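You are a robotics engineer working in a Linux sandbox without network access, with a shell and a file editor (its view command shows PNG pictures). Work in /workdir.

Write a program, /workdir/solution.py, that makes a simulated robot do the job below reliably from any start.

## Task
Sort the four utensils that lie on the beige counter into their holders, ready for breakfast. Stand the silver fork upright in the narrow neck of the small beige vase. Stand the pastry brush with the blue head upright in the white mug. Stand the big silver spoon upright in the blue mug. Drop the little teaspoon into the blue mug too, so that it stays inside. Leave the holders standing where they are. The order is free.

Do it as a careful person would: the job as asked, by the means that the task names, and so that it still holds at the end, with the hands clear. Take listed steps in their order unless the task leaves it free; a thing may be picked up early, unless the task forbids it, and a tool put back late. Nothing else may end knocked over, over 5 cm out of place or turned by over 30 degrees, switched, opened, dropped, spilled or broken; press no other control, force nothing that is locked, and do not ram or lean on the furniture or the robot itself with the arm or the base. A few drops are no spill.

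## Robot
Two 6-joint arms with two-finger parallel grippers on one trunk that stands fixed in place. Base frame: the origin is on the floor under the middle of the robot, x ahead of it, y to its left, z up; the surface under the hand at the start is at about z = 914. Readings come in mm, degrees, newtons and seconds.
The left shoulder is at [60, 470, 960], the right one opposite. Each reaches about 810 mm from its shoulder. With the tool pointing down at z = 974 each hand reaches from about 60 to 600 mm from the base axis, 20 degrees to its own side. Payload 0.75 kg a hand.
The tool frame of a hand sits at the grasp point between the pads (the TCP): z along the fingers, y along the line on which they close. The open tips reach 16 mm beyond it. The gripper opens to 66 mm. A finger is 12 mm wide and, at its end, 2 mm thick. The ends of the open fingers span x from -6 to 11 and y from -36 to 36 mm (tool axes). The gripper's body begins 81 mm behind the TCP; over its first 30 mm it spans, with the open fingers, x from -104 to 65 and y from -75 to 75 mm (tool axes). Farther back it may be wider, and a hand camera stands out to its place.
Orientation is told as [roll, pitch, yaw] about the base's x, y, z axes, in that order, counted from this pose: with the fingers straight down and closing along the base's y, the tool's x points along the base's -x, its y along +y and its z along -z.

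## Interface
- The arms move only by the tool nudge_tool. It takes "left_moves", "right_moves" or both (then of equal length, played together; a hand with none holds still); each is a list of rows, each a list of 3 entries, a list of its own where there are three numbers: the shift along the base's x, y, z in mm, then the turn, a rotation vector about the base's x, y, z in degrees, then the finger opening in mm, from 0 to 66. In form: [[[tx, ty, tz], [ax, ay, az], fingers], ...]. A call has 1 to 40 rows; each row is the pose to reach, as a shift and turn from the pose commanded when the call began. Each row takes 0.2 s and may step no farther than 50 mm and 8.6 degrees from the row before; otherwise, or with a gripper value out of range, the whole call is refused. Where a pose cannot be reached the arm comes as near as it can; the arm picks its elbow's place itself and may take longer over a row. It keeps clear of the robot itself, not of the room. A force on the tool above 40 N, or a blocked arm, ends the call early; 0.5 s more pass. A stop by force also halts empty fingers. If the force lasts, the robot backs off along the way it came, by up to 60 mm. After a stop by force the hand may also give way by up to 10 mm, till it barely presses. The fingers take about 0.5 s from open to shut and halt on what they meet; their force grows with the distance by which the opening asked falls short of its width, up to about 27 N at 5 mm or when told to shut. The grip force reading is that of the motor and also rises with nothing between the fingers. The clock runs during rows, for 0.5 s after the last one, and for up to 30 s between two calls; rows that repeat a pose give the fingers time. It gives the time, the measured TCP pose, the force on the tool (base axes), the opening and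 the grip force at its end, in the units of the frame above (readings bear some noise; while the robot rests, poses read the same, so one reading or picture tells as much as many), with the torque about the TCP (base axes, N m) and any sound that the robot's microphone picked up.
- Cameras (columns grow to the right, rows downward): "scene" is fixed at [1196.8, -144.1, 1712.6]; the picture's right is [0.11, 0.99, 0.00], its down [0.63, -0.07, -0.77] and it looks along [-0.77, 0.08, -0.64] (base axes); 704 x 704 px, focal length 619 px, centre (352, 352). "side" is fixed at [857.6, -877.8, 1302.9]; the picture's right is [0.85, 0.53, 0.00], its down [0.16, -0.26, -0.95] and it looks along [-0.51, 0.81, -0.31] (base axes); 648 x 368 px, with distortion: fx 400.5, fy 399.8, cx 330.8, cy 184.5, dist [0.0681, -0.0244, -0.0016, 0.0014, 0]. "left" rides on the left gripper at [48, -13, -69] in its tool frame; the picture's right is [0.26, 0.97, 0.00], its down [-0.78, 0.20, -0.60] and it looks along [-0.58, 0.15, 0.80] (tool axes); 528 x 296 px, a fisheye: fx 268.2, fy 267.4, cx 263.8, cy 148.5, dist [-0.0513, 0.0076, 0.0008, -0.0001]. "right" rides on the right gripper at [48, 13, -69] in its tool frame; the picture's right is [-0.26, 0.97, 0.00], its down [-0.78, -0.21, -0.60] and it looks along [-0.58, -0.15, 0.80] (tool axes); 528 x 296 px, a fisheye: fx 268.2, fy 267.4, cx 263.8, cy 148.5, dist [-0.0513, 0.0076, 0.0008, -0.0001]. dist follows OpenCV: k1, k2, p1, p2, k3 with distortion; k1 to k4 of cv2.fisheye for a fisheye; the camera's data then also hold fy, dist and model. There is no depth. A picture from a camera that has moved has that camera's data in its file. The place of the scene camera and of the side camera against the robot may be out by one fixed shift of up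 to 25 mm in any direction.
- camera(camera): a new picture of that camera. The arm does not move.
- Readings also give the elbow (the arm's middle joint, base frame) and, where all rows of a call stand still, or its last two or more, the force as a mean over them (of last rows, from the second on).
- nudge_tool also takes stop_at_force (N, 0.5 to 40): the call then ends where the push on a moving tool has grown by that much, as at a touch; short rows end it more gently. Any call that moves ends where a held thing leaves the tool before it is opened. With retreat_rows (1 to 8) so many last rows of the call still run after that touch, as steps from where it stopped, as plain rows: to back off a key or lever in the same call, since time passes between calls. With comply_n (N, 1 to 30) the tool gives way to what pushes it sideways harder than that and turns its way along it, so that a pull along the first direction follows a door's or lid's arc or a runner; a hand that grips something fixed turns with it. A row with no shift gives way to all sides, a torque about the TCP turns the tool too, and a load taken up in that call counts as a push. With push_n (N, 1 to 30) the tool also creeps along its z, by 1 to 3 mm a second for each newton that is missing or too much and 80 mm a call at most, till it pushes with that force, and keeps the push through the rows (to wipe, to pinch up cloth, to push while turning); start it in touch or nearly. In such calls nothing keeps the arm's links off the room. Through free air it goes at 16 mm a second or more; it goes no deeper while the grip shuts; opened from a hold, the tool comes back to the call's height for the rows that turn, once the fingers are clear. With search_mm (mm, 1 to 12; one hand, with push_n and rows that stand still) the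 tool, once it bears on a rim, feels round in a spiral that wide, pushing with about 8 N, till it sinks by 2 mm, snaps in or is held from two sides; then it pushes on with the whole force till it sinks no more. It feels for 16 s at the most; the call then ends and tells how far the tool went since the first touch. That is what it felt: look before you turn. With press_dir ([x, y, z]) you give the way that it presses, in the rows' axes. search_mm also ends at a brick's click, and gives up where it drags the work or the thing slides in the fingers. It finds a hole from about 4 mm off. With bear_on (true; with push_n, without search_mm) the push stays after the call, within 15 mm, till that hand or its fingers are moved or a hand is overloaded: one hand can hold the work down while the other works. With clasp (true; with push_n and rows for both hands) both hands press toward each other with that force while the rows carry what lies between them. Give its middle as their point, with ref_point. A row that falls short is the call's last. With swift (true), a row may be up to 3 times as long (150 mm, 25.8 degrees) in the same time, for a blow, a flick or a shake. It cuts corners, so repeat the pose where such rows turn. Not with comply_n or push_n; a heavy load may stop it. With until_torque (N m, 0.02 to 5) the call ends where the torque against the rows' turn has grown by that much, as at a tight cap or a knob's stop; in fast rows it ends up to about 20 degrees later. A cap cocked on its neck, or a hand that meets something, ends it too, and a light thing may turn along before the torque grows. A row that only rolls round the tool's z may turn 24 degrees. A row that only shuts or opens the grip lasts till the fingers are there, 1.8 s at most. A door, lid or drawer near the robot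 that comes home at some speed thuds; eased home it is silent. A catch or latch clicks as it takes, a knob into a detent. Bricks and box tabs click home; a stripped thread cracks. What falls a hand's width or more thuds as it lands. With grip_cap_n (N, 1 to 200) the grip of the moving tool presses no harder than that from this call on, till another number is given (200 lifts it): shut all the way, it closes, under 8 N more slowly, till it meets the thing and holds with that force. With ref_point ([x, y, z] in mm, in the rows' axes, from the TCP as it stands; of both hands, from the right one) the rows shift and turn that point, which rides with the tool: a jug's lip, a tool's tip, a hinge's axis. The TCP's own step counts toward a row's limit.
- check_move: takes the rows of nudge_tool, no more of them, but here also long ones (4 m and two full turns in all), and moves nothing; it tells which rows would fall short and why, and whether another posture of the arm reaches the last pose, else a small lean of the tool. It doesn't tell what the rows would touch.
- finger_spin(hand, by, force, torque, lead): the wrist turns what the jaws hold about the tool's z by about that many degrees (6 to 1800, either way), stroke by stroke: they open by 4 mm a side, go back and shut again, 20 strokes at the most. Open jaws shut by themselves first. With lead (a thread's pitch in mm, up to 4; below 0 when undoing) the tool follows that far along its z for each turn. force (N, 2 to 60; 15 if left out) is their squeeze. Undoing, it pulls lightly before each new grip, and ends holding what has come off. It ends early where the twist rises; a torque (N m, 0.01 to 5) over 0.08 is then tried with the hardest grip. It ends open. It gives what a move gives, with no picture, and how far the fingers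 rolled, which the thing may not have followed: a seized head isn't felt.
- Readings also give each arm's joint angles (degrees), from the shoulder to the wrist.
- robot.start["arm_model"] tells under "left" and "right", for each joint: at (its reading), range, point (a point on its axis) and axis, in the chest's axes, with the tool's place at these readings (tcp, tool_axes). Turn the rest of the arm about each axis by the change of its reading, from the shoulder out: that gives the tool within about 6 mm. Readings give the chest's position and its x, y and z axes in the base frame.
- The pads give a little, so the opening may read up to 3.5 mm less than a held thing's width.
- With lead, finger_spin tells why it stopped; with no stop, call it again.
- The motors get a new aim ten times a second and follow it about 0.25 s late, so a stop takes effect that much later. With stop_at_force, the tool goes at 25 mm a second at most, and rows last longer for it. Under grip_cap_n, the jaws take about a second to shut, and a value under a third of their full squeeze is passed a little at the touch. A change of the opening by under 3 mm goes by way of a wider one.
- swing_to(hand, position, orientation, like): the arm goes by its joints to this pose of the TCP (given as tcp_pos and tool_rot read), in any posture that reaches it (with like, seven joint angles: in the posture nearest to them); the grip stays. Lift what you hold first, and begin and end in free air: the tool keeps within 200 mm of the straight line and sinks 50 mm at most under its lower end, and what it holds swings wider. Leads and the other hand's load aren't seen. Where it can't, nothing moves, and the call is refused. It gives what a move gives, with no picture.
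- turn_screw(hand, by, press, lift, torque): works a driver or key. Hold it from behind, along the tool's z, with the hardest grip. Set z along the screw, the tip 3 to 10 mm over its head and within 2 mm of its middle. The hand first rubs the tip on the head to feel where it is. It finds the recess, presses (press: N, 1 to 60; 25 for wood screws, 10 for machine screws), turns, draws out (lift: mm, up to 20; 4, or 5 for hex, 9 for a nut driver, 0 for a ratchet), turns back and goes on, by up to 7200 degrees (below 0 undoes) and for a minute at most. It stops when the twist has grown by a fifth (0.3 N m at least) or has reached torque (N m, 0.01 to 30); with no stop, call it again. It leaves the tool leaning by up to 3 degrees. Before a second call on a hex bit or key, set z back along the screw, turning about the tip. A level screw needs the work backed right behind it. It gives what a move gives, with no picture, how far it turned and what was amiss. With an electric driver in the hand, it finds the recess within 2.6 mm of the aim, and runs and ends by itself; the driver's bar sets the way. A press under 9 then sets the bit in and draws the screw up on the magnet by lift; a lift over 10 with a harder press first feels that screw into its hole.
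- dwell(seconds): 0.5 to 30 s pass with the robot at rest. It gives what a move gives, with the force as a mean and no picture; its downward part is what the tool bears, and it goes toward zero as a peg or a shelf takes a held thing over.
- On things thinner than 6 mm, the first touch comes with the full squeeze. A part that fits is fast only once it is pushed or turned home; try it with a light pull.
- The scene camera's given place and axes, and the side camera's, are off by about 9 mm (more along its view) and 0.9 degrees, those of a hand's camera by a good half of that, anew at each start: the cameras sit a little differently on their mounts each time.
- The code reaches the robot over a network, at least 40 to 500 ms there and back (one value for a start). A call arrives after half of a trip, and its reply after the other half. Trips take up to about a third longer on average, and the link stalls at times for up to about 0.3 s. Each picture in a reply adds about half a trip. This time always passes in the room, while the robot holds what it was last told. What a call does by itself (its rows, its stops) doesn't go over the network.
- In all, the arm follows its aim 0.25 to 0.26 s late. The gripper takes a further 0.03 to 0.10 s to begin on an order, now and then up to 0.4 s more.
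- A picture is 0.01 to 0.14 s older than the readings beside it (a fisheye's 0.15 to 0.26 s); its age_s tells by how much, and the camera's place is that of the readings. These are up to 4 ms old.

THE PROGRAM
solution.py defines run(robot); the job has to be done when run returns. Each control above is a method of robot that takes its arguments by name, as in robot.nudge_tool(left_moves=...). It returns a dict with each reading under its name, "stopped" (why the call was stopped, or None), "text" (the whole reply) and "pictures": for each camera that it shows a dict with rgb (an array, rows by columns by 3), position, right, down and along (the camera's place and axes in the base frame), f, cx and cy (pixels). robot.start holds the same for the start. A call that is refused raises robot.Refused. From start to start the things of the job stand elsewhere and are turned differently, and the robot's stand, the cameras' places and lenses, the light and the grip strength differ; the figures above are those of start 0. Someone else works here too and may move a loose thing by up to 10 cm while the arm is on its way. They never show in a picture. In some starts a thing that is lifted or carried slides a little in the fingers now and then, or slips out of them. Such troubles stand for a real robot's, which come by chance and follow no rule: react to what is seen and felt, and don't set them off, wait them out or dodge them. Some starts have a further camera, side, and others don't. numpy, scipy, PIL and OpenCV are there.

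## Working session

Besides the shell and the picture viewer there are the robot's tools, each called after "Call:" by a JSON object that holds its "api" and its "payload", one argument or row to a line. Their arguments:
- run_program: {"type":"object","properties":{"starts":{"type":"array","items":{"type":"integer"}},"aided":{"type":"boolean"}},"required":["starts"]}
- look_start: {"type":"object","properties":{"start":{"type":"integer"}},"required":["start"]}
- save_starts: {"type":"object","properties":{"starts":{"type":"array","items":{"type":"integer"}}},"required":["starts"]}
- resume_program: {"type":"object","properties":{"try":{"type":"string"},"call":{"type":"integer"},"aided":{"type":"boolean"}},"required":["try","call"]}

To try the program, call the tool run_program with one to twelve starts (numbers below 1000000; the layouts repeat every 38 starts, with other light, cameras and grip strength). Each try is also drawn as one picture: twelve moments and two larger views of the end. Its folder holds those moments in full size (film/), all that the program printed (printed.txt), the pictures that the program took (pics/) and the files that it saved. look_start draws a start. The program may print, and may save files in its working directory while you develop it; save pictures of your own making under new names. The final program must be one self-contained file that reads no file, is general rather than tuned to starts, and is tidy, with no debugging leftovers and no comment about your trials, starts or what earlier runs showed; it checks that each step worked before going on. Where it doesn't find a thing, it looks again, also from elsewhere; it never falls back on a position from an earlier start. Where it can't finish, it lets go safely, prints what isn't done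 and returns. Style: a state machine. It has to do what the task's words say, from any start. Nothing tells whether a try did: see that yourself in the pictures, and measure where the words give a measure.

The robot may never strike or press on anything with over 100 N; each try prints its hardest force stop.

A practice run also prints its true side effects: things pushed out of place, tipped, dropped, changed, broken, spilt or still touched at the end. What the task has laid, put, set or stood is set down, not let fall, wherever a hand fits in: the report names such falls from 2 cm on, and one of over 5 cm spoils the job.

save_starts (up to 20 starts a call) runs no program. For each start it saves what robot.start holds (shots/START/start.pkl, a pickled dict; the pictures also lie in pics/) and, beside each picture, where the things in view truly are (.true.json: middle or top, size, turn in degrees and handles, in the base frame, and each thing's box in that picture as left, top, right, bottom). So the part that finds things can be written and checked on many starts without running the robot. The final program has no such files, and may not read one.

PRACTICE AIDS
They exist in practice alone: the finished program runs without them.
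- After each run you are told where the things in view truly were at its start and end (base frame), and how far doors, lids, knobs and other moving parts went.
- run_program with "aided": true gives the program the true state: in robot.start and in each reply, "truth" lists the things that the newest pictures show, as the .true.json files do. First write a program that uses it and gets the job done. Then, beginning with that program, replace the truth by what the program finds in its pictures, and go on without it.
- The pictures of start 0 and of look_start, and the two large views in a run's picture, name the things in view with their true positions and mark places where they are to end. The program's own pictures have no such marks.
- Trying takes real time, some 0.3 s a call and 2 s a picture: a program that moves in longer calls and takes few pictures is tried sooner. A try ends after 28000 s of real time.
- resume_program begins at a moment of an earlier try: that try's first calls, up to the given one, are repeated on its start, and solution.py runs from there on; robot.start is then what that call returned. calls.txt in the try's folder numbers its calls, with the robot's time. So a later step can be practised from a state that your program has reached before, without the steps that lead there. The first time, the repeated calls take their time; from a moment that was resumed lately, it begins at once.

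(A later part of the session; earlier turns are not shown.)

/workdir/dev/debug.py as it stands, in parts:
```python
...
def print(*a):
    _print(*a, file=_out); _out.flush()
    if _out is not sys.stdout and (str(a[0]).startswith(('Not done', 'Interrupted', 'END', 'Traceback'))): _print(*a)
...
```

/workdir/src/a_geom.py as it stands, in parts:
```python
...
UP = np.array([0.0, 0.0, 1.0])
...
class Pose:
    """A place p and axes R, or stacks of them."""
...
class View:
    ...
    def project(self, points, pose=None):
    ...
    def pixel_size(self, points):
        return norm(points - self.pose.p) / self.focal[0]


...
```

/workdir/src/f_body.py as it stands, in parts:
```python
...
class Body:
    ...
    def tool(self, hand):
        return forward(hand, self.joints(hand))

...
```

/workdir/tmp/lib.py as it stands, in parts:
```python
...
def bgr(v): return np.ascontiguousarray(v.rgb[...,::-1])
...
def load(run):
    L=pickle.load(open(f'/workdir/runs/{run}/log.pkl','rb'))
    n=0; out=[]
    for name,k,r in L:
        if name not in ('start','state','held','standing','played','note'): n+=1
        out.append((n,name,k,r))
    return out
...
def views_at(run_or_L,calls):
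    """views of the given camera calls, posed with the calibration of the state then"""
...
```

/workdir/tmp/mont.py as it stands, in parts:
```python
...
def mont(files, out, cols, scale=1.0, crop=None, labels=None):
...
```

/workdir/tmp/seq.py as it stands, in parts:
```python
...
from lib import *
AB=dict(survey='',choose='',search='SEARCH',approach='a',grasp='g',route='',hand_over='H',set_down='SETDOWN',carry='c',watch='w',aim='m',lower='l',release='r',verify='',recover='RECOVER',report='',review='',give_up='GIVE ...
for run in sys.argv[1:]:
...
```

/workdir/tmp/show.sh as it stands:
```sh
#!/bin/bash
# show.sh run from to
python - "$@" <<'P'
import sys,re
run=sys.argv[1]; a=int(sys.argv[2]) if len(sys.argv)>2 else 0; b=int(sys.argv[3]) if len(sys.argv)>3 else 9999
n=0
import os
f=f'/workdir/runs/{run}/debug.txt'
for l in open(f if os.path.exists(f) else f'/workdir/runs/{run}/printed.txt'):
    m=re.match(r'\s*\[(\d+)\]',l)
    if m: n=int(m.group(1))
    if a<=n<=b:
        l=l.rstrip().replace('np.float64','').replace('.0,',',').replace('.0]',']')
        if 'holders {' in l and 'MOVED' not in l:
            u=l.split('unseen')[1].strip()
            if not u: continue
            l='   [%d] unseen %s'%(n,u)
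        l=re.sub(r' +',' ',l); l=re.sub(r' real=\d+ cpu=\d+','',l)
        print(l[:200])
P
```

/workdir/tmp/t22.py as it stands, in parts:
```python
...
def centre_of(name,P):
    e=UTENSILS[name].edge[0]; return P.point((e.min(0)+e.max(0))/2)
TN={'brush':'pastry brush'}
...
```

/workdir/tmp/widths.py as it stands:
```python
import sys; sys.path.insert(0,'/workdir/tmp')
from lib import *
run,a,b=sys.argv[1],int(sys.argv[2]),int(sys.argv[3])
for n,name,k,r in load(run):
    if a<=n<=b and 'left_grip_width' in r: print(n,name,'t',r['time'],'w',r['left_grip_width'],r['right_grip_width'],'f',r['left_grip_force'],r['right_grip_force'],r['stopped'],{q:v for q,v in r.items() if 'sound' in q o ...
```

View /workdir/tmp/m.png

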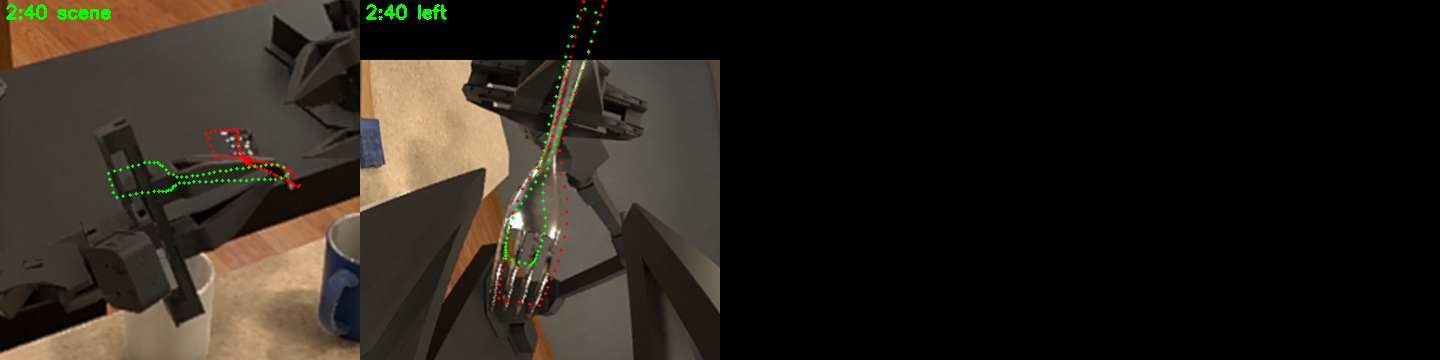

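```bash
cd /workdir && cat > tmp/t23.py <<'P'
import sys; sys.path.insert(0,'/workdir/tmp')
from lib import *
from t22 import centre_of,TN
np.set_printoptions(precision=0)
for run in sys.argv[1:]:
    L=load(run); tr={}; cur=None; line=''
    for n,name,k,r in L:
        for t in r.get('truth') or []: tr[t['name']]=(n,t)
        if name=='state':
            st=k['state']
            if st in('grasp',): first=None
        if name=='held':
            who=k['name']; tool=Pose(*k['tool'])
            if first is None or cur!=(who,k['hand']): first=Pose(*k['held']); cur=(who,k['hand']); line+='\n %s %s%s '%(run[9:],who[:2],k['hand'][0])
            m,t=tr.get(TN.get(who,who),(0,None))
            if m<n-2: line+=' [%d ?]'%n; continue
            A=(tool@first).R
            a=(np.array(t['centre'])-centre_of(who,tool@first))@A; b=(np.array(t['centre'])-centre_of(who,tool@Pose(*k['found'])))@A
            line+=' [%d%s %s|%s %.2f]'%(n,'H' if st=='hand_over' else '',' '.join('%.0f'%x for x in a),' '.join('%.0f'%x for x in b),k['quality'])
    print(line.replace('-0 ','0 ').replace('-0|','0|'),end='')
P
python tmp/t23.py 007_start{0,4,11,45,46,47,12,13,14,16,19} | cut -c1-170
```

```text
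 0 for  [38 -3 -4 4|-2 -4 4 0.56] [42 -4 -4 4|0 -4 5 0.52] [48 -5 -4 4|-1 -4 4 0.40]
 0 brr  [120 1 -2 5|3 -2 5 0.77] [124 0 -1 6|3 -1 5 0.74] [133 1 -1 6|2 -1 6 0.70]
 0 spl  [162H 2 2 -4|-2 3 -4 0.62] [165H 2 2 -4|1 3 -4 0.64]
 0 spr  [176 0 2 -4|1 2 -5 0.55] [180 -1 1 -4|0 1 -5 0.50] [188 0 2 -3|-2 0 -4 0.39]
 0 tel  [216 -1 3 -4|-4 3 -1 0.55] [220 1 3 -3|4 3 -2 0.50] [226 2 3 -3|-3 4 -1 0.43]
 4 for  [40H 5 -1 6|3 0 6 0.59] [43H 5 -1 7|5 1 7 0.65]
 4 fol  [54 -1 8 5|-2 9 6 0.63] [54 -1 8 5|-1 8 8 0.31] [54 -1 8 5|3 8 7 0.44] [58 -1 8 5|-1 8 7 0.58] [58 -1 8 5|24 9 10 0.31] [58 -1 8 5|-3 8 6 0.39] [64 -2 7 5|1 8 7 0
 4 brr  [92 2 -9 3|1 -8 4 0.76] [96 2 -8 3|1 -7 4 0.75] [101 2 -8 3|1 -8 4 0.70]
 4 spl  [130 0 -4 -8|3 -4 -8 0.63] [134 0 -4 -7|3 -3 -8 0.54] [139 0 -4 -7|2 -4 -9 0.55]
 4 tel  [169 -1 -4 -7|3 -4 -8 0.60] [173 -2 -5 -6|0 -5 -7 0.56] [180 0 -4 -2|-1 -4 -5 0.46]
 11 for  [39H -5 1 -2|-1 1 1 0.51] [42H -4 2 -1|-3 1 1 0.52]
 11 fol  [53 -2 -4 5|-2 -2 1 0.61] [61 -2 -4 5|-2 -1 1 0.60] [68 -1 -2 5|0 0 3 0.53]
 11 brr  [97 1 0 0|1 -1 -3 0.73] [101 2 0 -1|1 -1 -3 0.67] [105 1 0 -1|1 -1 -3 0.66]
 11 spl  [134 4 2 -13|-9 -1 -1 0.42] [134 4 2 -13|2 2 -1 0.58] [134 4 2 -13|1 -7 0 0.39] [140 4 2 -19|1 0 -3 0.52] [147 3 0 -15|-3 -1 0 0.44]
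 11 tel  [206 -2 3 2|-2 3 0 0.65] [211 -2 3 3|-1 3 1 0.54] [216 -1 4 2|-4 3 0 0.33]
 45 for  [38H 1 -3 -7|-4 -2 -6 0.52] [41H 2 -3 -8|-3 -1 -6 0.49]
 45 fol  [52 -4 -5 -7|-3 -4 -7 0.66] [52 -4 -5 -7|1 -3 -5 0.28] [52 -4 -5 -7|-8 -5 -7 0.44] [57 -2 -5 -8|-4 -4 -8 0.57] [57 -2 -5 -8|-4 -4 -5 0.27] [57 -2 -5 -8|-9 -5 -8 
 45 brl  [94 8 0 7|0 0 7 0.69] [99 7 -1 7|1 -1 8 0.64] [104 7 0 7|1 0 8 0.61]
 45 spl  [131 0 -2 5|5 0 7 0.62] [135 -1 -2 5|1 0 7 0.57] [140 -1 -3 5|2 0 8 0.53]
 45 tel  [168 -1 -3 5|5 -3 3 0.56] [172 -2 -3 6|5 -3 3 0.39] [178 -1 -3 5|1 -3 7 0.31]
 46 for  [38 -2 -6 1|-1 -6 0 0.67] [44 -2 -6 2|1 -6 1 0.69] [51 -3 -6 2|0 -7 0 0.59]
 46 brr  [82 2 2 -5|1 2 -6 0.68] [88 3 1 -6|3 2 -6 0.68] [93 2 2 -7|2 3 -6 0.64]
 46 spl  [123 1 5 -3|2 5 1 0.57] [128 0 4 -4|1 5 1 0.57] [136 0 5 -3|-1 6 2 0.40]
 46 tel  [165 7 2 -6|-1 2 -5 0.68] [169 7 2 -7|-1 2 -7 0.53] [174 7 2 -5|-2 1 -3 0.42]
 47 for  [40H -3 -3 -9|1 0 -10 0.46] [43H -3 -4 -9|-3 1 -8 0.51]
 47 fol  [55 1 1 -12|2 2 -12 0.56] [55 1 1 -12|4 0 -11 0.39] [55 1 1 -12|-1 2 -12 0.31] [59 0 2 -12|2 2 -12 0.52] [59 0 2 -12|2 2 -14 0.26] [59 0 2 -12|0 5 -12 0.34] [67 
 47 brr  [97 -1 6 -9|2 7 -9 0.76] [104 -1 6 -9|1 7 -9 0.73] [110 -1 6 -9|0 6 -9 0.70]
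 47 spl  [141 -2 -7 6|-2 -8 8 0.55] [145 0 -7 6|0 -8 8 0.47] [151 -2 -8 7|-4 -8 8 0.33]
 47 tel  [182 10 9 1|1 9 5 0.63] [187 12 9 1|-1 9 4 0.55] [193 13 9 1|2 9 4 0.51]
 12 for  [39 -2 3 12|1 4 11 0.48] [43 -1 4 10|-2 4 8 0.43] [48 -1 4 10|1 6 8 0.31]
 12 brr  [104 3 7 7|6 7 6 0.65] [108 3 7 7|3 7 7 0.70] [113 3 8 5|-2 7 6 0.63]
 12 spl  [141 -1 -2 -7|6 -1 -12 0.51] [145 -1 -3 -7|5 -1 -10 0.52] [150 -1 -2 -7|6 0 -10 0.43]
 12 tel  [214 -283 225 -68|-273 226 -69 0.22] [214 -283 225 -68|-321 227 -78 0.11] [214 -283 225 -68|-314 224 -73 0.12] [218 -284 225 -68|-291 225 -74 0.22] [218 -284 225
 12 tel  [250 2 -5 3|4 -6 -1 0.73] [254 2 -5 3|3 -6 0 0.68] [259 2 -4 3|3 -5 0 0.59]
 13 for  [39 -2 -2 0|-2 -2 1 0.55] [43 -3 -3 2|-1 -2 0 0.54] [49 -3 -3 3|0 -2 1 0.48]
 13 brr  [78 0 -2 2|0 -1 0 0.76] [82 0 -2 2|-1 -1 0 0.68] [86 0 -1 2|0 -1 1 0.66]
 13 spl  [116H 0 1 1|0 2 -1 0.62] [122H 0 3 2|-1 1 0 0.59] [126H 0 3 3|2 2 3 0.59]
 13 spr  [137 2 2 3|2 2 2 0.44] [141 2 3 3|2 2 1 0.44] [147 2 2 3|6 2 1 0.45]
 13 tel  [189 -4 -2 -1|0 0 -2 0.67] [194 -3 -1 -2|1 0 -3 0.61] [198 -3 -1 -1|1 0 -3 0.45]
 14 for  [38 1 -4 -2|0 -5 -3 0.47] [43 1 -4 -2|0 -6 -1 0.56] [49 1 -4 -3|1 -6 -1 0.51]
 14 brr  [78 2 4 -2|3 4 -4 0.75] [83 2 4 -2|2 4 -5 0.75] [87 2 4 -2|2 4 -4 0.74]
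 14 spl  [114 -4 -1 -9|1 -2 -4 0.73] [118 -3 -2 -9|-1 -2 -3 0.69] [123 -4 -2 -8|-2 -2 -4 0.63]
 14 tel  [150 1 6 2|-4 5 2 0.42] [155 1 5 2|-9 5 1 0.38] [160 1 5 2|2 3 2 0.39] [163 2 5 2|13 3 1 0.46] [168 1 5 3|14 4 1 0.37] [172 0 6 2|4 5 2 0.42] [177 1 5 3|4 5 2 0.
 16 for  [38 -2 2 -7|0 1 -8 0.63] [42 -2 1 -7|-1 0 -8 0.57] [48 -2 1 -6|-1 0 -8 0.51]
 16 brr  [77 0 1 -6|-1 1 -9 0.49] [81 -1 1 -6|1 1 -9 0.55] [85 -1 1 -6|1 1 -9 0.58]
 16 spl  [115 -1 1 3|3 2 9 0.47] [119 -2 0 3|0 1 7 0.55] [124 -2 0 3|-4 0 7 0.55]
 16 tel  [190 -2 6 0|0 6 1 0.72] [194 -2 5 1|1 5 2 0.60] [201 -1 5 1|6 5 1 0.41]
 19 for  [38 3 -2 0|1 -2 0 0.69] [42 2 -2 0|0 -2 1 0.67] [47 2 -1 0|0 -1 0 0.45]
 19 brr  [75 6 -2 1|2 -2 0 0.74] [79 6 -2 2|2 -1 1 0.73] [83 6 -2 1|2 -2 0 0.70]
 19 spl  [110 -1 1 1|6 1 0 0.47] [114 0 1 0|7 1 -1 0.45] [119 -1 1 0|10 1 -2 0.39]
 19 tel  [147 -2 1 1|-2 1 0 0.40] [151 -3 1 0|-2 0 0 0.29] [157 -2 1 4|-1 1 1 0.38]
```

```bash
cd /workdir && python tmp/t22.py 007_start14:155 007_start14:163 007_start19:114 007_start19:151 007_start12:141 007_start11:140
```

```text
007_start14:155 nominal q 0.32 seen 1.13 dc [-3.83  1.88  4.46] grip [98.67  0.16 14.98]
007_start14:155 fit q 0.38 seen 1.13 dc [-3.43  3.71  9.03] grip [93.72  0.52 14.73]
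007_start14:163 nominal q 0.30 seen 1.19 dc [-3.66 -0.66 -1.62] grip [104.19  -0.55  15.87]
007_start14:163 fit q 0.46 seen 1.25 dc [ -4.5   -1.92 -12.05] grip [114.4   -0.02  15.67]
007_start19:114 nominal q 0.38 seen 1.48 dc [ 0.1   0.81 -6.85] grip [140.05   0.02  15.25]
007_start19:114 fit q 0.45 seen 1.44 dc [ 0.02  1.48 -7.27] grip [140.5    0.16  14.27]
007_start19:151 nominal q 0.23 seen 1.48 dc [-1.65 -0.    1.74] grip [107.33  -0.43  16.05]
007_start19:151 fit q 0.29 seen 1.45 dc [-0.69 -0.22  2.38] grip [107.03  -1.23  16.1 ]
007_start12:141 nominal q 0.21 seen 1.71 dc [ 4.64  6.23 -0.51] grip [129.79   0.02  15.11]
007_start12:141 fit q 0.51 seen 1.76 dc [ 4.29  9.96 -7.36] grip [136.06   2.24  11.16]
007_start11:140 nominal q 0.31 seen 0.87 dc [-6.58  0.37 -0.3 ] grip [133.54  -8.36   4.51]
007_start11:140 fit q 0.52 seen 0.88 dc [-3.52  0.99 -0.26] grip [134.14 -10.82   5.01]
```

View /workdir/tmp/m.png

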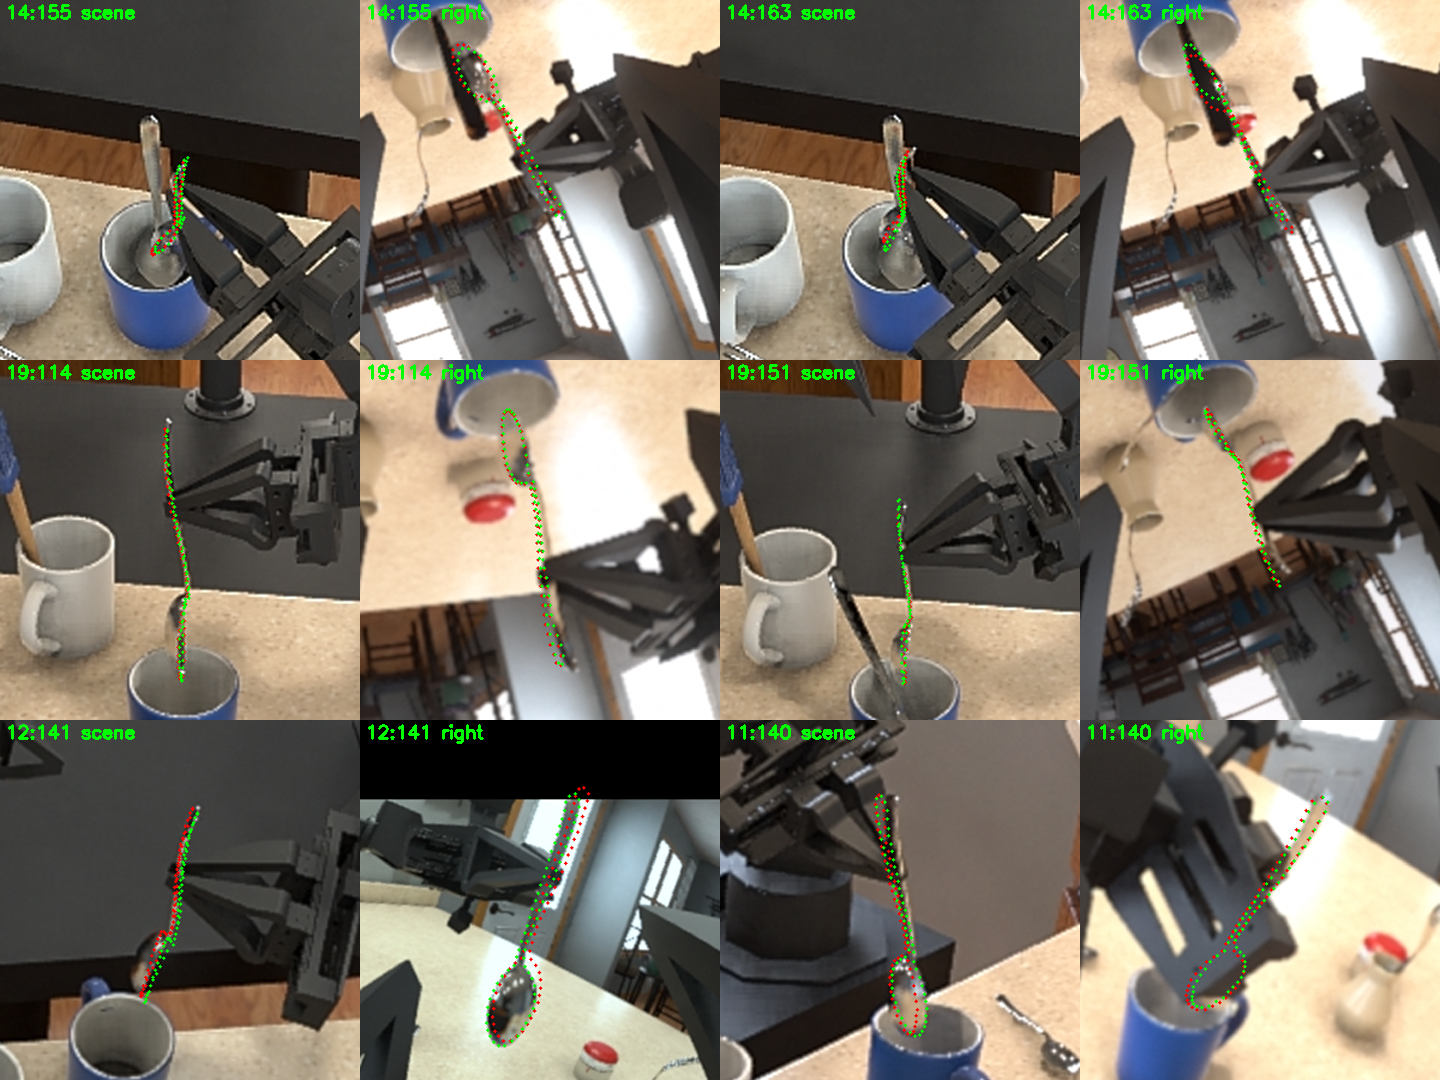

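```bash
cd /workdir && cat > tmp/tilts.py <<'P'
import sys; sys.path.insert(0,'/workdir/tmp')
from lib import *
import re
# tilts.py name runs: truth of a utensil from its release on
for who in sys.argv[1].split(','):
  tn={'brush':'pastry brush'}.get(who,who); print(who)
  for run in sys.argv[2:]:
    L=load(run); out=[]; on=False; last=None; t=0; prev=None; held=None; t0=0
    m=re.findall(r'RELEASE %s (\w+) \[(.*)\]'%who,open(f'/workdir/runs/{run}/debug.txt').read())
    for n,name,k,r in L:
        t=r.get('time',t)
        if name=='state' and k['state']=='release' and k['name']==who:
            on=True; t0=t; out=[prev]; last=None; held=Pose(*k['held']); 
        for x in r.get('truth') or []:
            if x['name']==tn:
                lean=abs(90-abs(x['tilt'])); prev='(%s)'%lean
                if on and lean!=last: out.append('[%d]+%.0fs:%s z%.0f'%(n,t-t0,lean,x['foot_top_z'][0])); last=lean
    if m: print('',run[9:],m[-1][0][0],[float(x) for x in m[-1][1].split()][:3],'tooltilt %.0f'%np.degrees(np.arcsin(-held.R[2,0])),'side %.0f'%held.R[2,2],' '.join(out[:7]))
P
python tmp/tilts.py spoon,fork,brush,teaspoon 007_start{0,4,11,45,46,47,12,13,14,16,19}
```

```text
spoon
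 0 r [190.0, 9.0, 270.0] tooltilt 12 side 1 (3) [193]+1s:3 z918 [194]+3s:22 z914
 4 l [170.0, 9.0, 270.0] tooltilt 10 side -1 (1) [144]+1s:1 z918 [145]+2s:35 z914 [177]+72s:30 z911 [178]+73s:24 z910 [181]+76s:15 z910 [182]+78s:16 z910
 11 l [250.0, 9.0, 180.0] tooltilt 28 side -0 (7) [152]+1s:7 z919
 45 l [170.0, 9.0, 270.0] tooltilt 12 side -1 (3) [144]+2s:4 z918 [145]+4s:34 z912 [176]+81s:33 z913 [182]+90s:28 z911 [184]+93s:29 z912
 46 l [340.0, 9.0, 90.0] tooltilt 15 side -1 (1) [142]+1s:1 z918 [143]+3s:34 z913 [172]+69s:26 z910 [176]+73s:24 z910 [177]+74s:21 z910 [179]+77s:27 z910
 47 l [260.0, 9.0, 180.0] tooltilt 11 side -1 (11) [156]+2s:11 z918 [157]+3s:35 z914 [190]+87s:27 z911 [191]+89s:22 z911 [194]+93s:30 z911 [196]+96s:29 z911
 12 l [70.0, 9.0, 0.0] tooltilt -2 side -1 (10) [154]+1s:10 z925 [155]+3s:14 z920
 13 r [300.0, 9.0, 90.0] tooltilt -2 side 1 (0) [151]+2s:0 z923 [152]+4s:35 z913 [196]+140s:28 z911 [199]+145s:33 z912
 14 l [190.0, 9.0, 0.0] tooltilt -10 side -1 (9) [127]+2s:9 z920 [128]+3s:11 z920
 16 l [100.0, 9.0, 0.0] tooltilt -6 side -1 (7) [128]+1s:7 z920 [130]+5s:34 z912 [198]+186s:27 z911 [199]+188s:28 z911 [202]+191s:29 z911 [206]+197s:33 z914
 19 l [180.0, 9.0, 270.0] tooltilt 11 side -1 (3) [124]+1s:3 z925 [125]+3s:35 z913 [155]+63s:26 z910 [158]+66s:18 z910 [159]+68s:17 z910
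fork
 0 r [240.0, 7.0, 0.0] tooltilt 5 side -1 (2) [52]+1s:2 z918 [53]+4s:18 z913 [54]+6s:20 z912
 4 l [120.0, 7.0, 180.0] tooltilt 9 side 1 (12) [69]+1s:12 z927 [70]+3s:9 z915
 11 l [310.0, 7.0, 0.0] tooltilt 18 side 1 (2) [73]+1s:2 z920 [74]+3s:12 z915
 45 l [300.0, 7.0, 0.0] tooltilt 8 side 1 (3) [69]+2s:3 z918
 46 r [260.0, 7.0, 0.0] tooltilt 5 side -1 (3) [57]+1s:3 z919 [58]+3s:17 z912 [59]+5s:19 z912
 47 l [110.0, 7.0, 180.0] tooltilt 11 side 1 (12) [72]+1s:11 z922 [73]+4s:27 z918
 12 r [270.0, 7.0, 0.0] tooltilt 2 side -1 (2) [52]+1s:2 z919 [53]+3s:16 z913 [54]+4s:19 z913
 13 r [240.0, 7.0, 0.0] tooltilt -4 side -1 (2) [53]+1s:3 z920 [54]+3s:19 z913
 14 r [260.0, 7.0, 0.0] tooltilt 9 side -1 (2) [54]+1s:2 z919 [55]+3s:19 z912
 16 r [260.0, 7.0, 0.0] tooltilt 17 side -1 (2) [52]+1s:2 z918 [53]+3s:14 z914
 19 r [250.0, 7.0, 0.0] tooltilt -11 side -1 (2) [52]+1s:2 z918 [53]+3s:19 z912
brush
 0 r [260.0, 7.0, 0.0] tooltilt 19 side -1 (7) [138]+1s:7 z921 [139]+4s:9 z920
 4 r [170.0, 7.0, 0.0] tooltilt -10 side -1 (7) [105]+1s:7 z921 [106]+3s:18 z920
 11 r [190.0, 7.0, 0.0] tooltilt -11 side -1 (7) [109]+1s:7 z921 [110]+3s:8 z920
 45 l [70.0, 7.0, 0.0] tooltilt 41 side -1 (6) [108]+2s:6 z920 [109]+3s:7 z920
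 46 r [150.0, 7.0, 0.0] tooltilt 5 side -1 (7) [98]+1s:7 z921 [99]+3s:9 z920
 47 r [260.0, 7.0, 0.0] tooltilt 12 side -1 (7) [116]+2s:7 z920 [117]+3s:9 z920
 12 r [290.0, 7.0, 0.0] tooltilt -0 side -1 (8) [117]+1s:8 z921 [118]+3s:9 z920
 13 r [300.0, 7.0, 0.0] tooltilt 19 side -1 (7) [90]+2s:7 z921 [91]+3s:21 z920 [92]+5s:22 z919
 14 r [320.0, 7.0, 180.0] tooltilt 31 side -1 (7) [91]+1s:7 z921 [92]+3s:9 z921
 16 r [270.0, 7.0, 0.0] tooltilt 1 side -1 (9) [89]+1s:9 z920 [90]+3s:24 z920 [91]+5s:26 z920
 19 r [270.0, 7.0, 0.0] tooltilt 31 side -1 (7) [87]+1s:7 z921 [88]+3s:10 z920
teaspoon
 0 l [60.0, 13.0, 0.0] tooltilt 23 side -1 (15) [230]+1s:15 z924 [231]+4s:16 z920
 4 l [180.0, 13.0, 270.0] tooltilt 18 side -1 (1) [185]+1s:1 z918 [186]+3s:4 z917
 11 l [80.0, 13.0, 0.0] tooltilt 21 side -1 (15) [220]+1s:15 z922 [221]+3s:17 z920
 45 l [60.0, 13.0, 0.0] tooltilt 23 side -1 (12) [183]+2s:12 z923 [184]+3s:13 z923
 46 l [250.0, 13.0, 270.0] tooltilt 21 side -1 (2) [178]+1s:2 z930 [179]+3s:29 z917
 47 l [190.0, 13.0, 0.0] tooltilt 22 side -1 (16) [197]+2s:16 z938
 12 l [260.0, 13.0, 270.0] tooltilt 20 side -1 (3) [263]+1s:3 z921 [264]+4s:17 z917
 13 l [170.0, 13.0, 0.0] tooltilt 9 side -1 (16) [202]+2s:16 z924
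 14 l [70.0, 13.0, 0.0] tooltilt -4 side -1 (18) [181]+1s:18 z929 [182]+3s:19 z919
 16 l [180.0, 13.0, 0.0] tooltilt -2 side -1 (15) [205]+1s:15 z928
 19 l [190.0, 13.0, 270.0] tooltilt 19 side -1 (3) [161]+1s:3 z918 [162]+3s:4 z918
```

```bash
cd /workdir && for i in 0 4 11 45 46 47 12 13 14 16 19; do echo -n "$i: "; grep -E "standing spoon" runs/007_start$i/debug.txt | head -1 | cut -c1-190; done; for i in 0 4 13 16; do echo -n "$i: "; grep -E "standing brush" runs/007_start$i/debug.txt | head -1 | cut -c1-190; done;  for i in 0 4 11 45 47 16; do echo -n "$i: "; grep -E "standing fork" runs/007_start$i/debug.txt | head -1 | cut -c1-190; done
```

```text
0:    [199] standing spoon [190.   9. 270.] q=0.40 seen=1.6 lean 14 az -118 | vs truth dc [-4.6 14.7  4.9] z [ 919.4 1104.2]/[914.0, 1100.0] tilt 68 yaw 85.0 (75,-130)
4:    [150] standing spoon [170.   9. 270.] q=0.57 seen=1.8 lean 37 az -144 | vs truth dc [ 5.6  5.2 -1.5] z [ 919.9 1069.2]/[914.0, 1080.0] tilt 55 yaw 36.0 (56,-145)
11:    [158] standing spoon [250.   9. 180.] q=0.42 seen=1.8 lean 12 az -114 | vs truth dc [-3.6 -1.4 -1.3] z [ 919.8 1104.9]/[919.0, 1110.0] tilt 83 yaw 79.0 (81,-108)
45:    [150] standing spoon [170.   9. 270.] q=0.55 seen=1.8 lean 19 az -135 | vs truth dc [ -3.8 -11.3  12.4] z [ 919.2 1098.3]/[912.0, 1082.0] tilt 56 yaw 53.0 (73,-127)
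46:    [148] standing spoon [340.   9.  90.] q=0.57 seen=2.1 lean 38 az -65 | vs truth dc [-6.8  2.1 -2.3] z [ 919.8 1067.4]/[913.0, 1081.0] tilt 56 yaw 114.0 (55,-66)
47:    [162] standing spoon [260.   9. 180.] q=0.54 seen=2.2 lean 37 az -104 | vs truth dc [ 5.2 -5.9 -1.5] z [ 919.8 1069.2]/[914.0, 1079.0] tilt 55 yaw 76.0 (56,-105)
12:    [160] standing spoon [70.  9.  0.] q=0.39 seen=2.0 lean 5 az 62 | vs truth dc [3.5 0.8 0.3] z [ 919.9 1109. ]/[920.0, 1108.0] tilt 104 yaw -115.0 (82,72)
13:    [157] standing spoon [300.   9.  90.] q=0.28 seen=1.5 lean 16 az 5 | vs truth dc [41.6 25.  13.7] z [ 919.3 1101.9]/[913.0, 1081.0] tilt 55 yaw 49.0 (72,-5)
14:    [133] standing spoon [190.   9.   0.] q=0.65 seen=2.0 lean 8 az -170 | vs truth dc [-2.4  2.3 -1.5] z [ 920.  1107.7]/[920.0, 1109.0] tilt 101 yaw 13.0 (78,-171)
16:    [134] standing spoon [100.   9.   0.] q=0.64 seen=1.4 lean 37 az -86 | vs truth dc [ 0.3 -6.1 -0.6] z [ 919.8 1071. ]/[912.0, 1082.0] tilt 56 yaw 90.0 (57,-87)
19:    [130] standing spoon [180.   9. 270.] q=0.54 seen=1.4 lean 38 az -137 | vs truth dc [-0.7 -0.1 -1.5] z [ 920.  1069.1]/[913.0, 1080.0] tilt 55 yaw 47.0 (56,-137)
0:    [144] standing brush [260.   7.   0.] q=0.66 seen=2.0 lean 9 az -102 | vs truth dc [-0.9  6.3 -1.4] z [ 920.  1123.1]/[920.0, 1126.0] tilt 99 yaw -99.0 (81,-102)
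4:    [111] standing brush [170.   7.   0.] q=0.65 seen=2.2 lean 19 az 166 | vs truth dc [ 8.   6.1 -2.9] z [ 919.9 1114.4]/[920.0, 1120.0] tilt 108 yaw 168.0 (71,166)
13:    [96] standing brush [300.   7.   0.] q=0.65 seen=1.9 lean 22 az -60 | vs truth dc [-1.4  1.3 -1.9] z [ 920.  1110.2]/[919.0, 1115.0] tilt 112 yaw -61.0 (68,-60)
16:    [95] standing brush [270.   7.   0.] q=0.67 seen=2.2 lean 25 az -89 | vs truth dc [-1.6 -5.1 -1.5] z [ 920.  1107.1]/[920.0, 1111.0] tilt 116 yaw -89.0 (66,-89)
0:    [58] standing fork [240.   7.   0.] q=0.52 seen=1.9 lean 24 az -120 | vs truth dc [-1.4  6.2  0.1] z [ 918.3 1098. ]/[912.0, 1104.0] tilt 110 yaw -119.0 (72,-117)
4:    [75] standing fork [120.   7. 180.] q=0.37 seen=2.1 lean 21 az 110 | vs truth dc [ 3.6  8.  -0.9] z [ 917.4 1104.8]/[915.0, 1107.0] tilt 81 yaw 118.0 (68,126)
11:    [79] standing fork [310.   7.   0.] q=0.50 seen=1.9 lean 18 az -55 | vs truth dc [-4.4  1.8 -1.4] z [ 918.4 1104.9]/[915.0, 1111.0] tilt 102 yaw -53.0 (77,-59)
45:    [75] standing fork [300.   7.   0.] q=0.47 seen=2.5 lean 9 az -63 | vs truth dc [-0.6 -7.  -0.8] z [ 918.5 1112. ]/[918.0, 1114.0] tilt 93 yaw -91.0 (86,-67)
47:    [78] standing fork [110.   7. 180.] q=0.54 seen=2.0 lean 20 az 107 | vs truth dc [ 6.7 -8.7  0.4] z [ 918.4 1102.5]/[918.0, 1102.0] tilt 63 yaw 109.0 (64,108)
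16:    [58] standing fork [260.   7.   0.] q=0.51 seen=1.6 lean 20 az -91 | vs truth dc [-0.  -8.  -1.1] z [ 918.5 1103.3]/[914.0, 1109.0] tilt 104 yaw -96.0 (76,-92)
```

```bash
cd /workdir && python - <<'P'
import sys; sys.path.insert(0,'/workdir/tmp')
from lib import *
ims=[];labs=[]
for run in ['47','16','4','11','12','14']:
    L=load('007_start'+run)
    n0=[n for n,name,k,r in L if name=='state' and k['state']=='release' and k['name']=='spoon'][0]
    cams=[n for n,name,k,r in L if name=='camera' and n<n0][-2:]+[n for n,name,k,r in L if name=='camera' and n>n0][:3]
    cal,views,st=views_at(L,cams); c=st['holders']['blue mug']+95*UP
    for v in views:
        if v.name=='left': continue
        u=v.project(c); H=int(np.clip(110/v.pixel_size(c),40,170)); S=130/H; M=np.array([[S,0,130-S*u[0]],[0,S,130-S*u[1]]])
        ims.append(cv2.warpAffine(bgr(v),M,(260,260),flags=cv2.INTER_CUBIC)); labs.append(f'{run} {v.n} {v.name}')
mont(ims,'/workdir/tmp/m.png',8,0.8,labels=labs)
P
```

```text
(no output)
```

View /workdir/tmp/m.png

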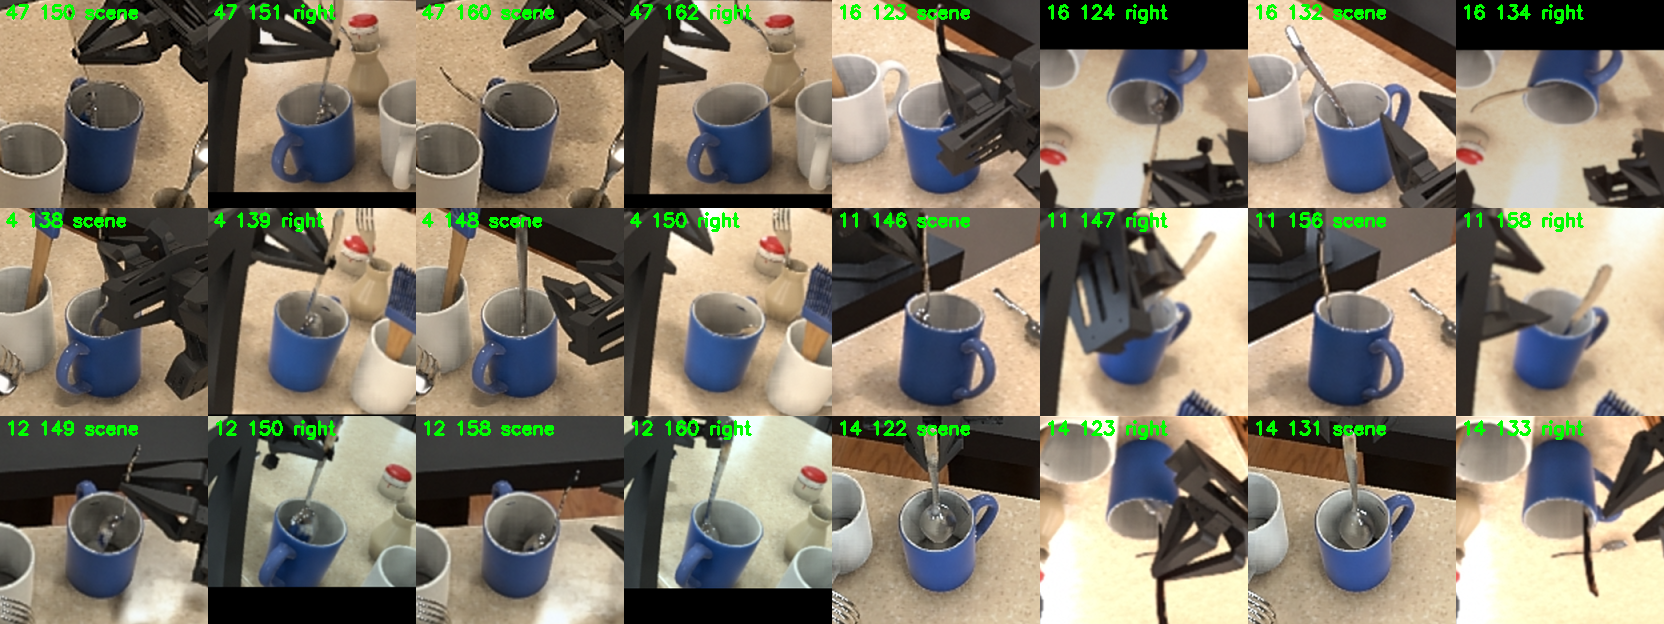

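```bash
cd /workdir && (echo "== 11"; tmp/show.sh 007_start11 162 187; echo "== 12 brush";  tmp/show.sh 007_start12 63 74; echo "== 12 tea"; tmp/show.sh 007_start12 166 177;  tmp/show.sh 007_start12 199 210 ) | grep -v -E "found|calib|lying q|plan " | cut -c1-150
```

```text
== 11
 [163] glide l vias 1 to [ -7. -20. 122. -8. 59. -156.] err [0.5 0.1 1. ]
[165] t=405 GRASP teaspoon left [103. 20. 0. 0.]
 [166] reach l [378.9 406.7 959.4] err [-1.3 -0. -0.6] 0.2 F [-1.7, 1.2, 6.7] w 46.5
 [169] reach l [378.1 407. 945.4] err [ 0. -1.2 -0. ] 0.3 F [-0.5, -0.5, 7.5] w 26.3
 [171] reach l [377.2 407.1 931.4] err [2.4 1.2 0. ] 0.9 F [-11, 0, 14.4] w 26.4
 [172] STOPPED stopped in row 1 (left hand): the force on the tool passed its limit at 40 N (the readings are from after the stop); the commanded pose
Interrupted in grasp: stopped in row 1 (left hand): the force on the tool passed its limit at 40 N (the readings are from after the stop); the command
[172] t=416 RECOVER teaspoon left None
 [173] grip l 46 -> 45.8/0.0 F [-2.5, -0.7, -2.1] z 931.7
 [174] reach l [373. 411. 991.7] err [-0.4 -0.6 -2.3] 0.4 F [3.6, -1, -9] w 46.0
 [175] grip r 46 -> 46.1/0.0 F [-1.6, 1.1, -0.9] z 1158.3
[175] t=423 CHOOSE teaspoon left None
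[175] t=423 APPROACH teaspoon left [103. 20. 0. 0.]
 [176] glide l vias 0 to [ -7. -20. 122. -8. 59. -157.] err [0.5 0.9 0.1]
[178] t=426 GRASP teaspoon left [103. 20. 0. 0.]
 [179] reach l [378.4 410.9 959.4] err [-0.3 -0.1 0.9] 0.3 F [-1.1, -1.2, 7.3] w 46.0
 [182] reach l [379.8 410.4 945.4] err [-0.4 0.3 -0.4] 0.3 F [-2, -1.4, 5.9] w 26.8
 [184] reach l [378.9 410.5 931.4] err [-0.1 1. 0.2] 0.3 F [-13.4, 3, 13.1] w 26.8
 [185] STOPPED stopped in row 1 (left hand): the force on the tool passed its limit at 40 N (the readings are from after the stop); the commanded pose
Interrupted in grasp: stopped in row 1 (left hand): the force on the tool passed its limit at 40 N (the readings are from after the stop); the command
[185] t=437 RECOVER teaspoon left None
 [186] grip l 46 -> 45.8/0.2 F [-0.1, -1, 1.7] z 931.9
 [187] reach l [371.8 411.2 991.9] err [-0.8 -0.4 -1.5] 0.5 F [3.2, -0.8, -8.3] w 46.0
== 12 brush
 [63] reach r [ 415.3 -183.7 958.3] err [-1.1 -0.1 1.5] 0.2 F [2.9, 2, 6.2] w 45.5
 [66] reach r [ 417.8 -182.5 944.3] err [ 0.8 -0.2 -0.3] 0.2 F [2.8, 3.3, 6.2] w 39.9
 [68] reach r [ 417.3 -182.9 930.3] err [1.3 0.3 0. ] 0.3 F [-6.4, -6, 7.9] w 40.1
 [69] grip r 0 -> 21.8/25.1 F [3, 0.3, 11.4] z 930.1
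 [70] STOPPED stopped in row 7 (right hand): the held thing left the tool; the commanded pose is now the measured one
Interrupted in grasp: stopped in row 7 (right hand): the held thing left the tool; the commanded pose is now the measured one
[70] t=169 RECOVER brush right None
 [71] grip r 0 -> 0.1/20.0 F [6.2, 4, 3.8] z 959.8
 [72] grip l 46 -> 45.6/0.1 F [-0.4, 0.3, -0.5] z 1155.2
 [73] grip r 46 -> 46.1/0.0 F [5.5, 4.1, 3.6] z 959.4
 [74] reach r [ 410.5 -187.8 1019.4] err [-1.6 -0.4 -3.6] 0.8 F [-1.3, -0.9, -9.4] w 46.1
[74] t=176 CHOOSE brush right None
[74] t=176 SEARCH None right None
== 12 tea
 [166] reach l [514.5 329.1 960.8] err [ 1.6 1.6 -0.6] 0.1 F [5.4, -0.6, 5.6] w 45.8
 [170] reach l [512.6 328.4 946.8] err [-0. 0.6 -0.5] 0.1 F [23.8, -5.3, 2.6] w 26.9
 [172] reach l [512. 328.5 932.8] err [ 1.2 0.8 -1.4] 0.4 F [2.4, 0.5, 11.2] w 27.1
 [173] grip l 0 -> 7.5/25.1 F [2, 1.1, 13.3] z 931.3
 [174] reach l [512. 328.5 962.8] err [-0.5 -0.5 -1.7] 0.3 F [-2.6, 0.6, -8.9] w 7.5
 [175] reach l [ 500.1 332.2 1012.8] err [ 0.4 -0.2 -0.2] 0.2 F [-1, -1, -8.5] w 0.2
[175] t=408 ROUTE teaspoon left None
[175] t=408 RECOVER teaspoon left None
 [176] STOPPED stopped in row 1 (left hand): the held thing left the tool; the commanded pose is now the measured one
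Interrupted in recover: stopped in row 1 (left hand): the held thing left the tool; the commanded pose is now the measured one
[176] t=409 RECOVER teaspoon left None
 [177] grip l 0 -> 0.2/18.8 F [9.6, -2.9, 5.5] z 1012.5
 [199] reach l [532.7 354.9 960.8] err [ 1. -0. 0.3] 0.3 F [5.8, 0.6, 6.2] w 46.1
 [202] reach l [532.7 353. 946.8] err [ 0.3 -0.5 -0.1] 0.2 F [24.5, -4, 2.5] w 26.8
 [204] reach l [532.1 353.1 932.8] err [ 0.3 0. -1.5] 0.1 F [2.3, -0.5, 8.9] w 26.8
 [205] grip l 0 -> 7.4/25.4 F [-8.6, 1.4, 6.6] z 931.4
 [206] reach l [532.1 353.1 962.8] err [ 0.4 0.7 -0.7] 0.3 F [-2.3, 0, -8.6] w 0.0
 [207] STOPPED stopped in row 1 (left hand): the held thing left the tool; the commanded pose is now the measured one
Interrupted in grasp: stopped in row 1 (left hand): the held thing left the tool; the commanded pose is now the measured one
[207] t=506 RECOVER teaspoon left None
 [208] grip l 0 -> 0.0/20.1 F [6.3, -0.6, 2.5] z 962.3
 [209] reach l [ 525.2 355.9 1022.3] err [-0.2 -1. -1.7] 0.5 F [-4.9, 0, -9.2] w 0.0
 [210] grip r 46 -> 46.0/0.0 F [-2.9, 0.2, -3.6] z 1155.3
[210] t=511 ROUTE teaspoon left None
[210] t=511 CARRY teaspoon left [260. 13. 270. 0.]
```

```bash
cd /workdir && (echo "== 0"; tmp/show.sh 007_start0 62 84; echo "== 16";  tmp/show.sh 007_start16 140 150 ) | grep -v -E "found|calib|plan " | cut -c1-150; python tmp/widths.py 007_start12 203 216 | cut -c1-150
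```

```text
== 0
 [62] lying q=0.74 | vs truth dc [-0.4 4.7 -1.2] z [918. 919.5]/[914, 925] tilt 0 yaw -179.0 (0,-179)
[62] t=178 GRASP brush right [124. 40. -7. 180.]
 [63] reach r [ 536.2 -203. 962.4] err [-0.4 0.8 0.5] 0.4 F [-1.7, -1.8, 3.7] w 46.3
 [65] lying q=0.18 | vs truth dc [69.6 -2.3 -1.2] z [918. 919.5]/[914, 925] tilt 0 yaw -178.0 (0,-179)
 [66] reach r [ 525.3 -209.1 1014.4] err [-0.7 1.2 -2.1] 0.6 F [-0.2, 0.2, -10.3] w 46.3
[66] t=188 APPROACH brush right [124. 40. -7. 180.]
 [67] glide r vias 0 to [ 35. 12. 92. -25. 41. 51.] err [ 1.1 -1. 1.9]
 [69] lying q=0.12 | vs truth dc [69.6 -2.3 -1.2] z [918. 919.5]/[914, 925] tilt 0 yaw -178.0 (0,-179)
[69] t=190 CHOOSE brush right None
[69] t=190 APPROACH brush right [124. 20. 0. 180.]
 [70] glide r vias 1 to [ 38. 15. 81. -13. 68. 39.] err [-0.9 0.2 -1.1]
 [72] lying q=0.74 | vs truth dc [ 1.4 4.1 -1.2] z [918. 919.5]/[914, 925] tilt 0 yaw -178.0 (0,-178)
[72] t=199 GRASP brush right [124. 20. 0. 180.]
 [73] reach r [ 476.2 -194.8 960.8] err [1.2 1.4 0.6] 0.3 F [2.3, 2.1, 7.1] w 46.3
 [75] lying q=0.55 | vs truth dc [ 2. 4.1 -1.2] z [918. 919.5]/[914, 925] tilt 0 yaw -178.0 (0,-178)
 [76] reach r [ 477.2 -194.3 946.8] err [-0.3 -0.5 -1.5] 0.4 F [4, 4.4, 6.1] w 40.0
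 [78] reach r [ 476.8 -194.6 932.8] err [ 1.6 -1. 0.5] 0.2 F [-0.8, -1, 11.3] w 39.7
 [79] grip r 0 -> 22.0/27.2 F [-1.3, 0, 11.2] z 933.1
 [80] reach r [ 476.8 -194.6 962.8] err [ 0. -1. -3.5] 0.1 F [-1, -0.7, -9.3] w 22.0
 [81] reach r [ 466.4 -201.5 1012.8] err [ 0.7 -0.5 1.4] 0.3 F [-0.3, -0.9, -9.9] w 0.2
[81] t=219 ROUTE brush right None
[81] t=219 RECOVER brush right None
 [82] STOPPED stopped in row 1 (right hand): the held thing left the tool; the commanded pose is now the measured one
Interrupted in recover: stopped in row 1 (right hand): the held thing left the tool; the commanded pose is now the measured one
[82] t=220 RECOVER brush right None
 [83] grip r 0 -> 0.2/21.0 F [2.9, 2.7, 2.5] z 1014.5
 [84] grip l 46 -> 45.9/0.1 F [-0.4, -0.6, -1.4] z 1156.1
== 16
 [141] lying q=0.73 | vs truth dc [ 5.2 -8.2 0.1] z [915.1 927.1]/[914, 928] tilt 0 yaw 87.0 (0,-93)
 [143] reach l [511.8 200.1 945.1] err [-0.1 -0.5 -0.5] 0.2 F [17.3, -11.8, 0.8] w 26.5
 [145] reach l [511.3 200.4 931.1] err [ 1.4 0.1 -0.5] 0.6 F [5.6, -5.3, 15] w 26.7
 [146] grip l 0 -> 6.7/32.6 F [-17.4, 10.1, 6.1] z 930.4
 [147] reach l [511.3 200.4 961.1] err [ 1. 1.1 -5.1] 0.6 F [-21.9, 13.4, -6.9] w 6.7
 [148] STOPPED stopped in row 9 (left hand): the held thing left the tool; the commanded pose is now the measured one
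Interrupted in grasp: stopped in row 9 (left hand): the held thing left the tool; the commanded pose is now the measured one
[148] t=371 RECOVER teaspoon left None
 [149] grip l 0 -> 0.1/25.8 F [5.5, -3.1, 2.6] z 1011.5
 [150] grip l 46 -> 45.7/0.1 F [4.6, -2.7, 2.5] z 1011.4
203 nudge_tool t 500.4 w 26.8 66.0 f 0.1 0.1 None {} []
204 nudge_tool t 501.6 w 26.8 66.0 f 0.0 0.0 None {} []
205 nudge_tool t 503.1 w 7.4 66.0 f 25.4 0.0 None {} []
206 nudge_tool t 505.1 w 0.0 66.0 f 19.0 0.1 None {} []
207 nudge_tool t 505.8 w 0.0 66.0 f 20.0 0.0 stopped in row 1 (left hand): the held thing left the tool; the commanded pose is now the measured one {}
208 nudge_tool t 507.2 w 0.0 66.0 f 20.1 0.1 None {} []
209 nudge_tool t 509.8 w 0.0 66.0 f 19.5 0.1 None {} []
210 nudge_tool t 511.3 w 0.0 46.0 f 19.7 0.0 None {} []
211 nudge_tool t 520.5 w 0.0 46.0 f 19.1 0.1 None {} []
212 nudge_tool t 527.2 w 0.0 65.8 f 19.6 0.0 None {} []
215 nudge_tool t 534.8 w 0.0 65.8 f 19.5 0.1 None {} []
216 nudge_tool t 537.6 w 0.0 65.8 f 19.5 0.1 None {} []
```

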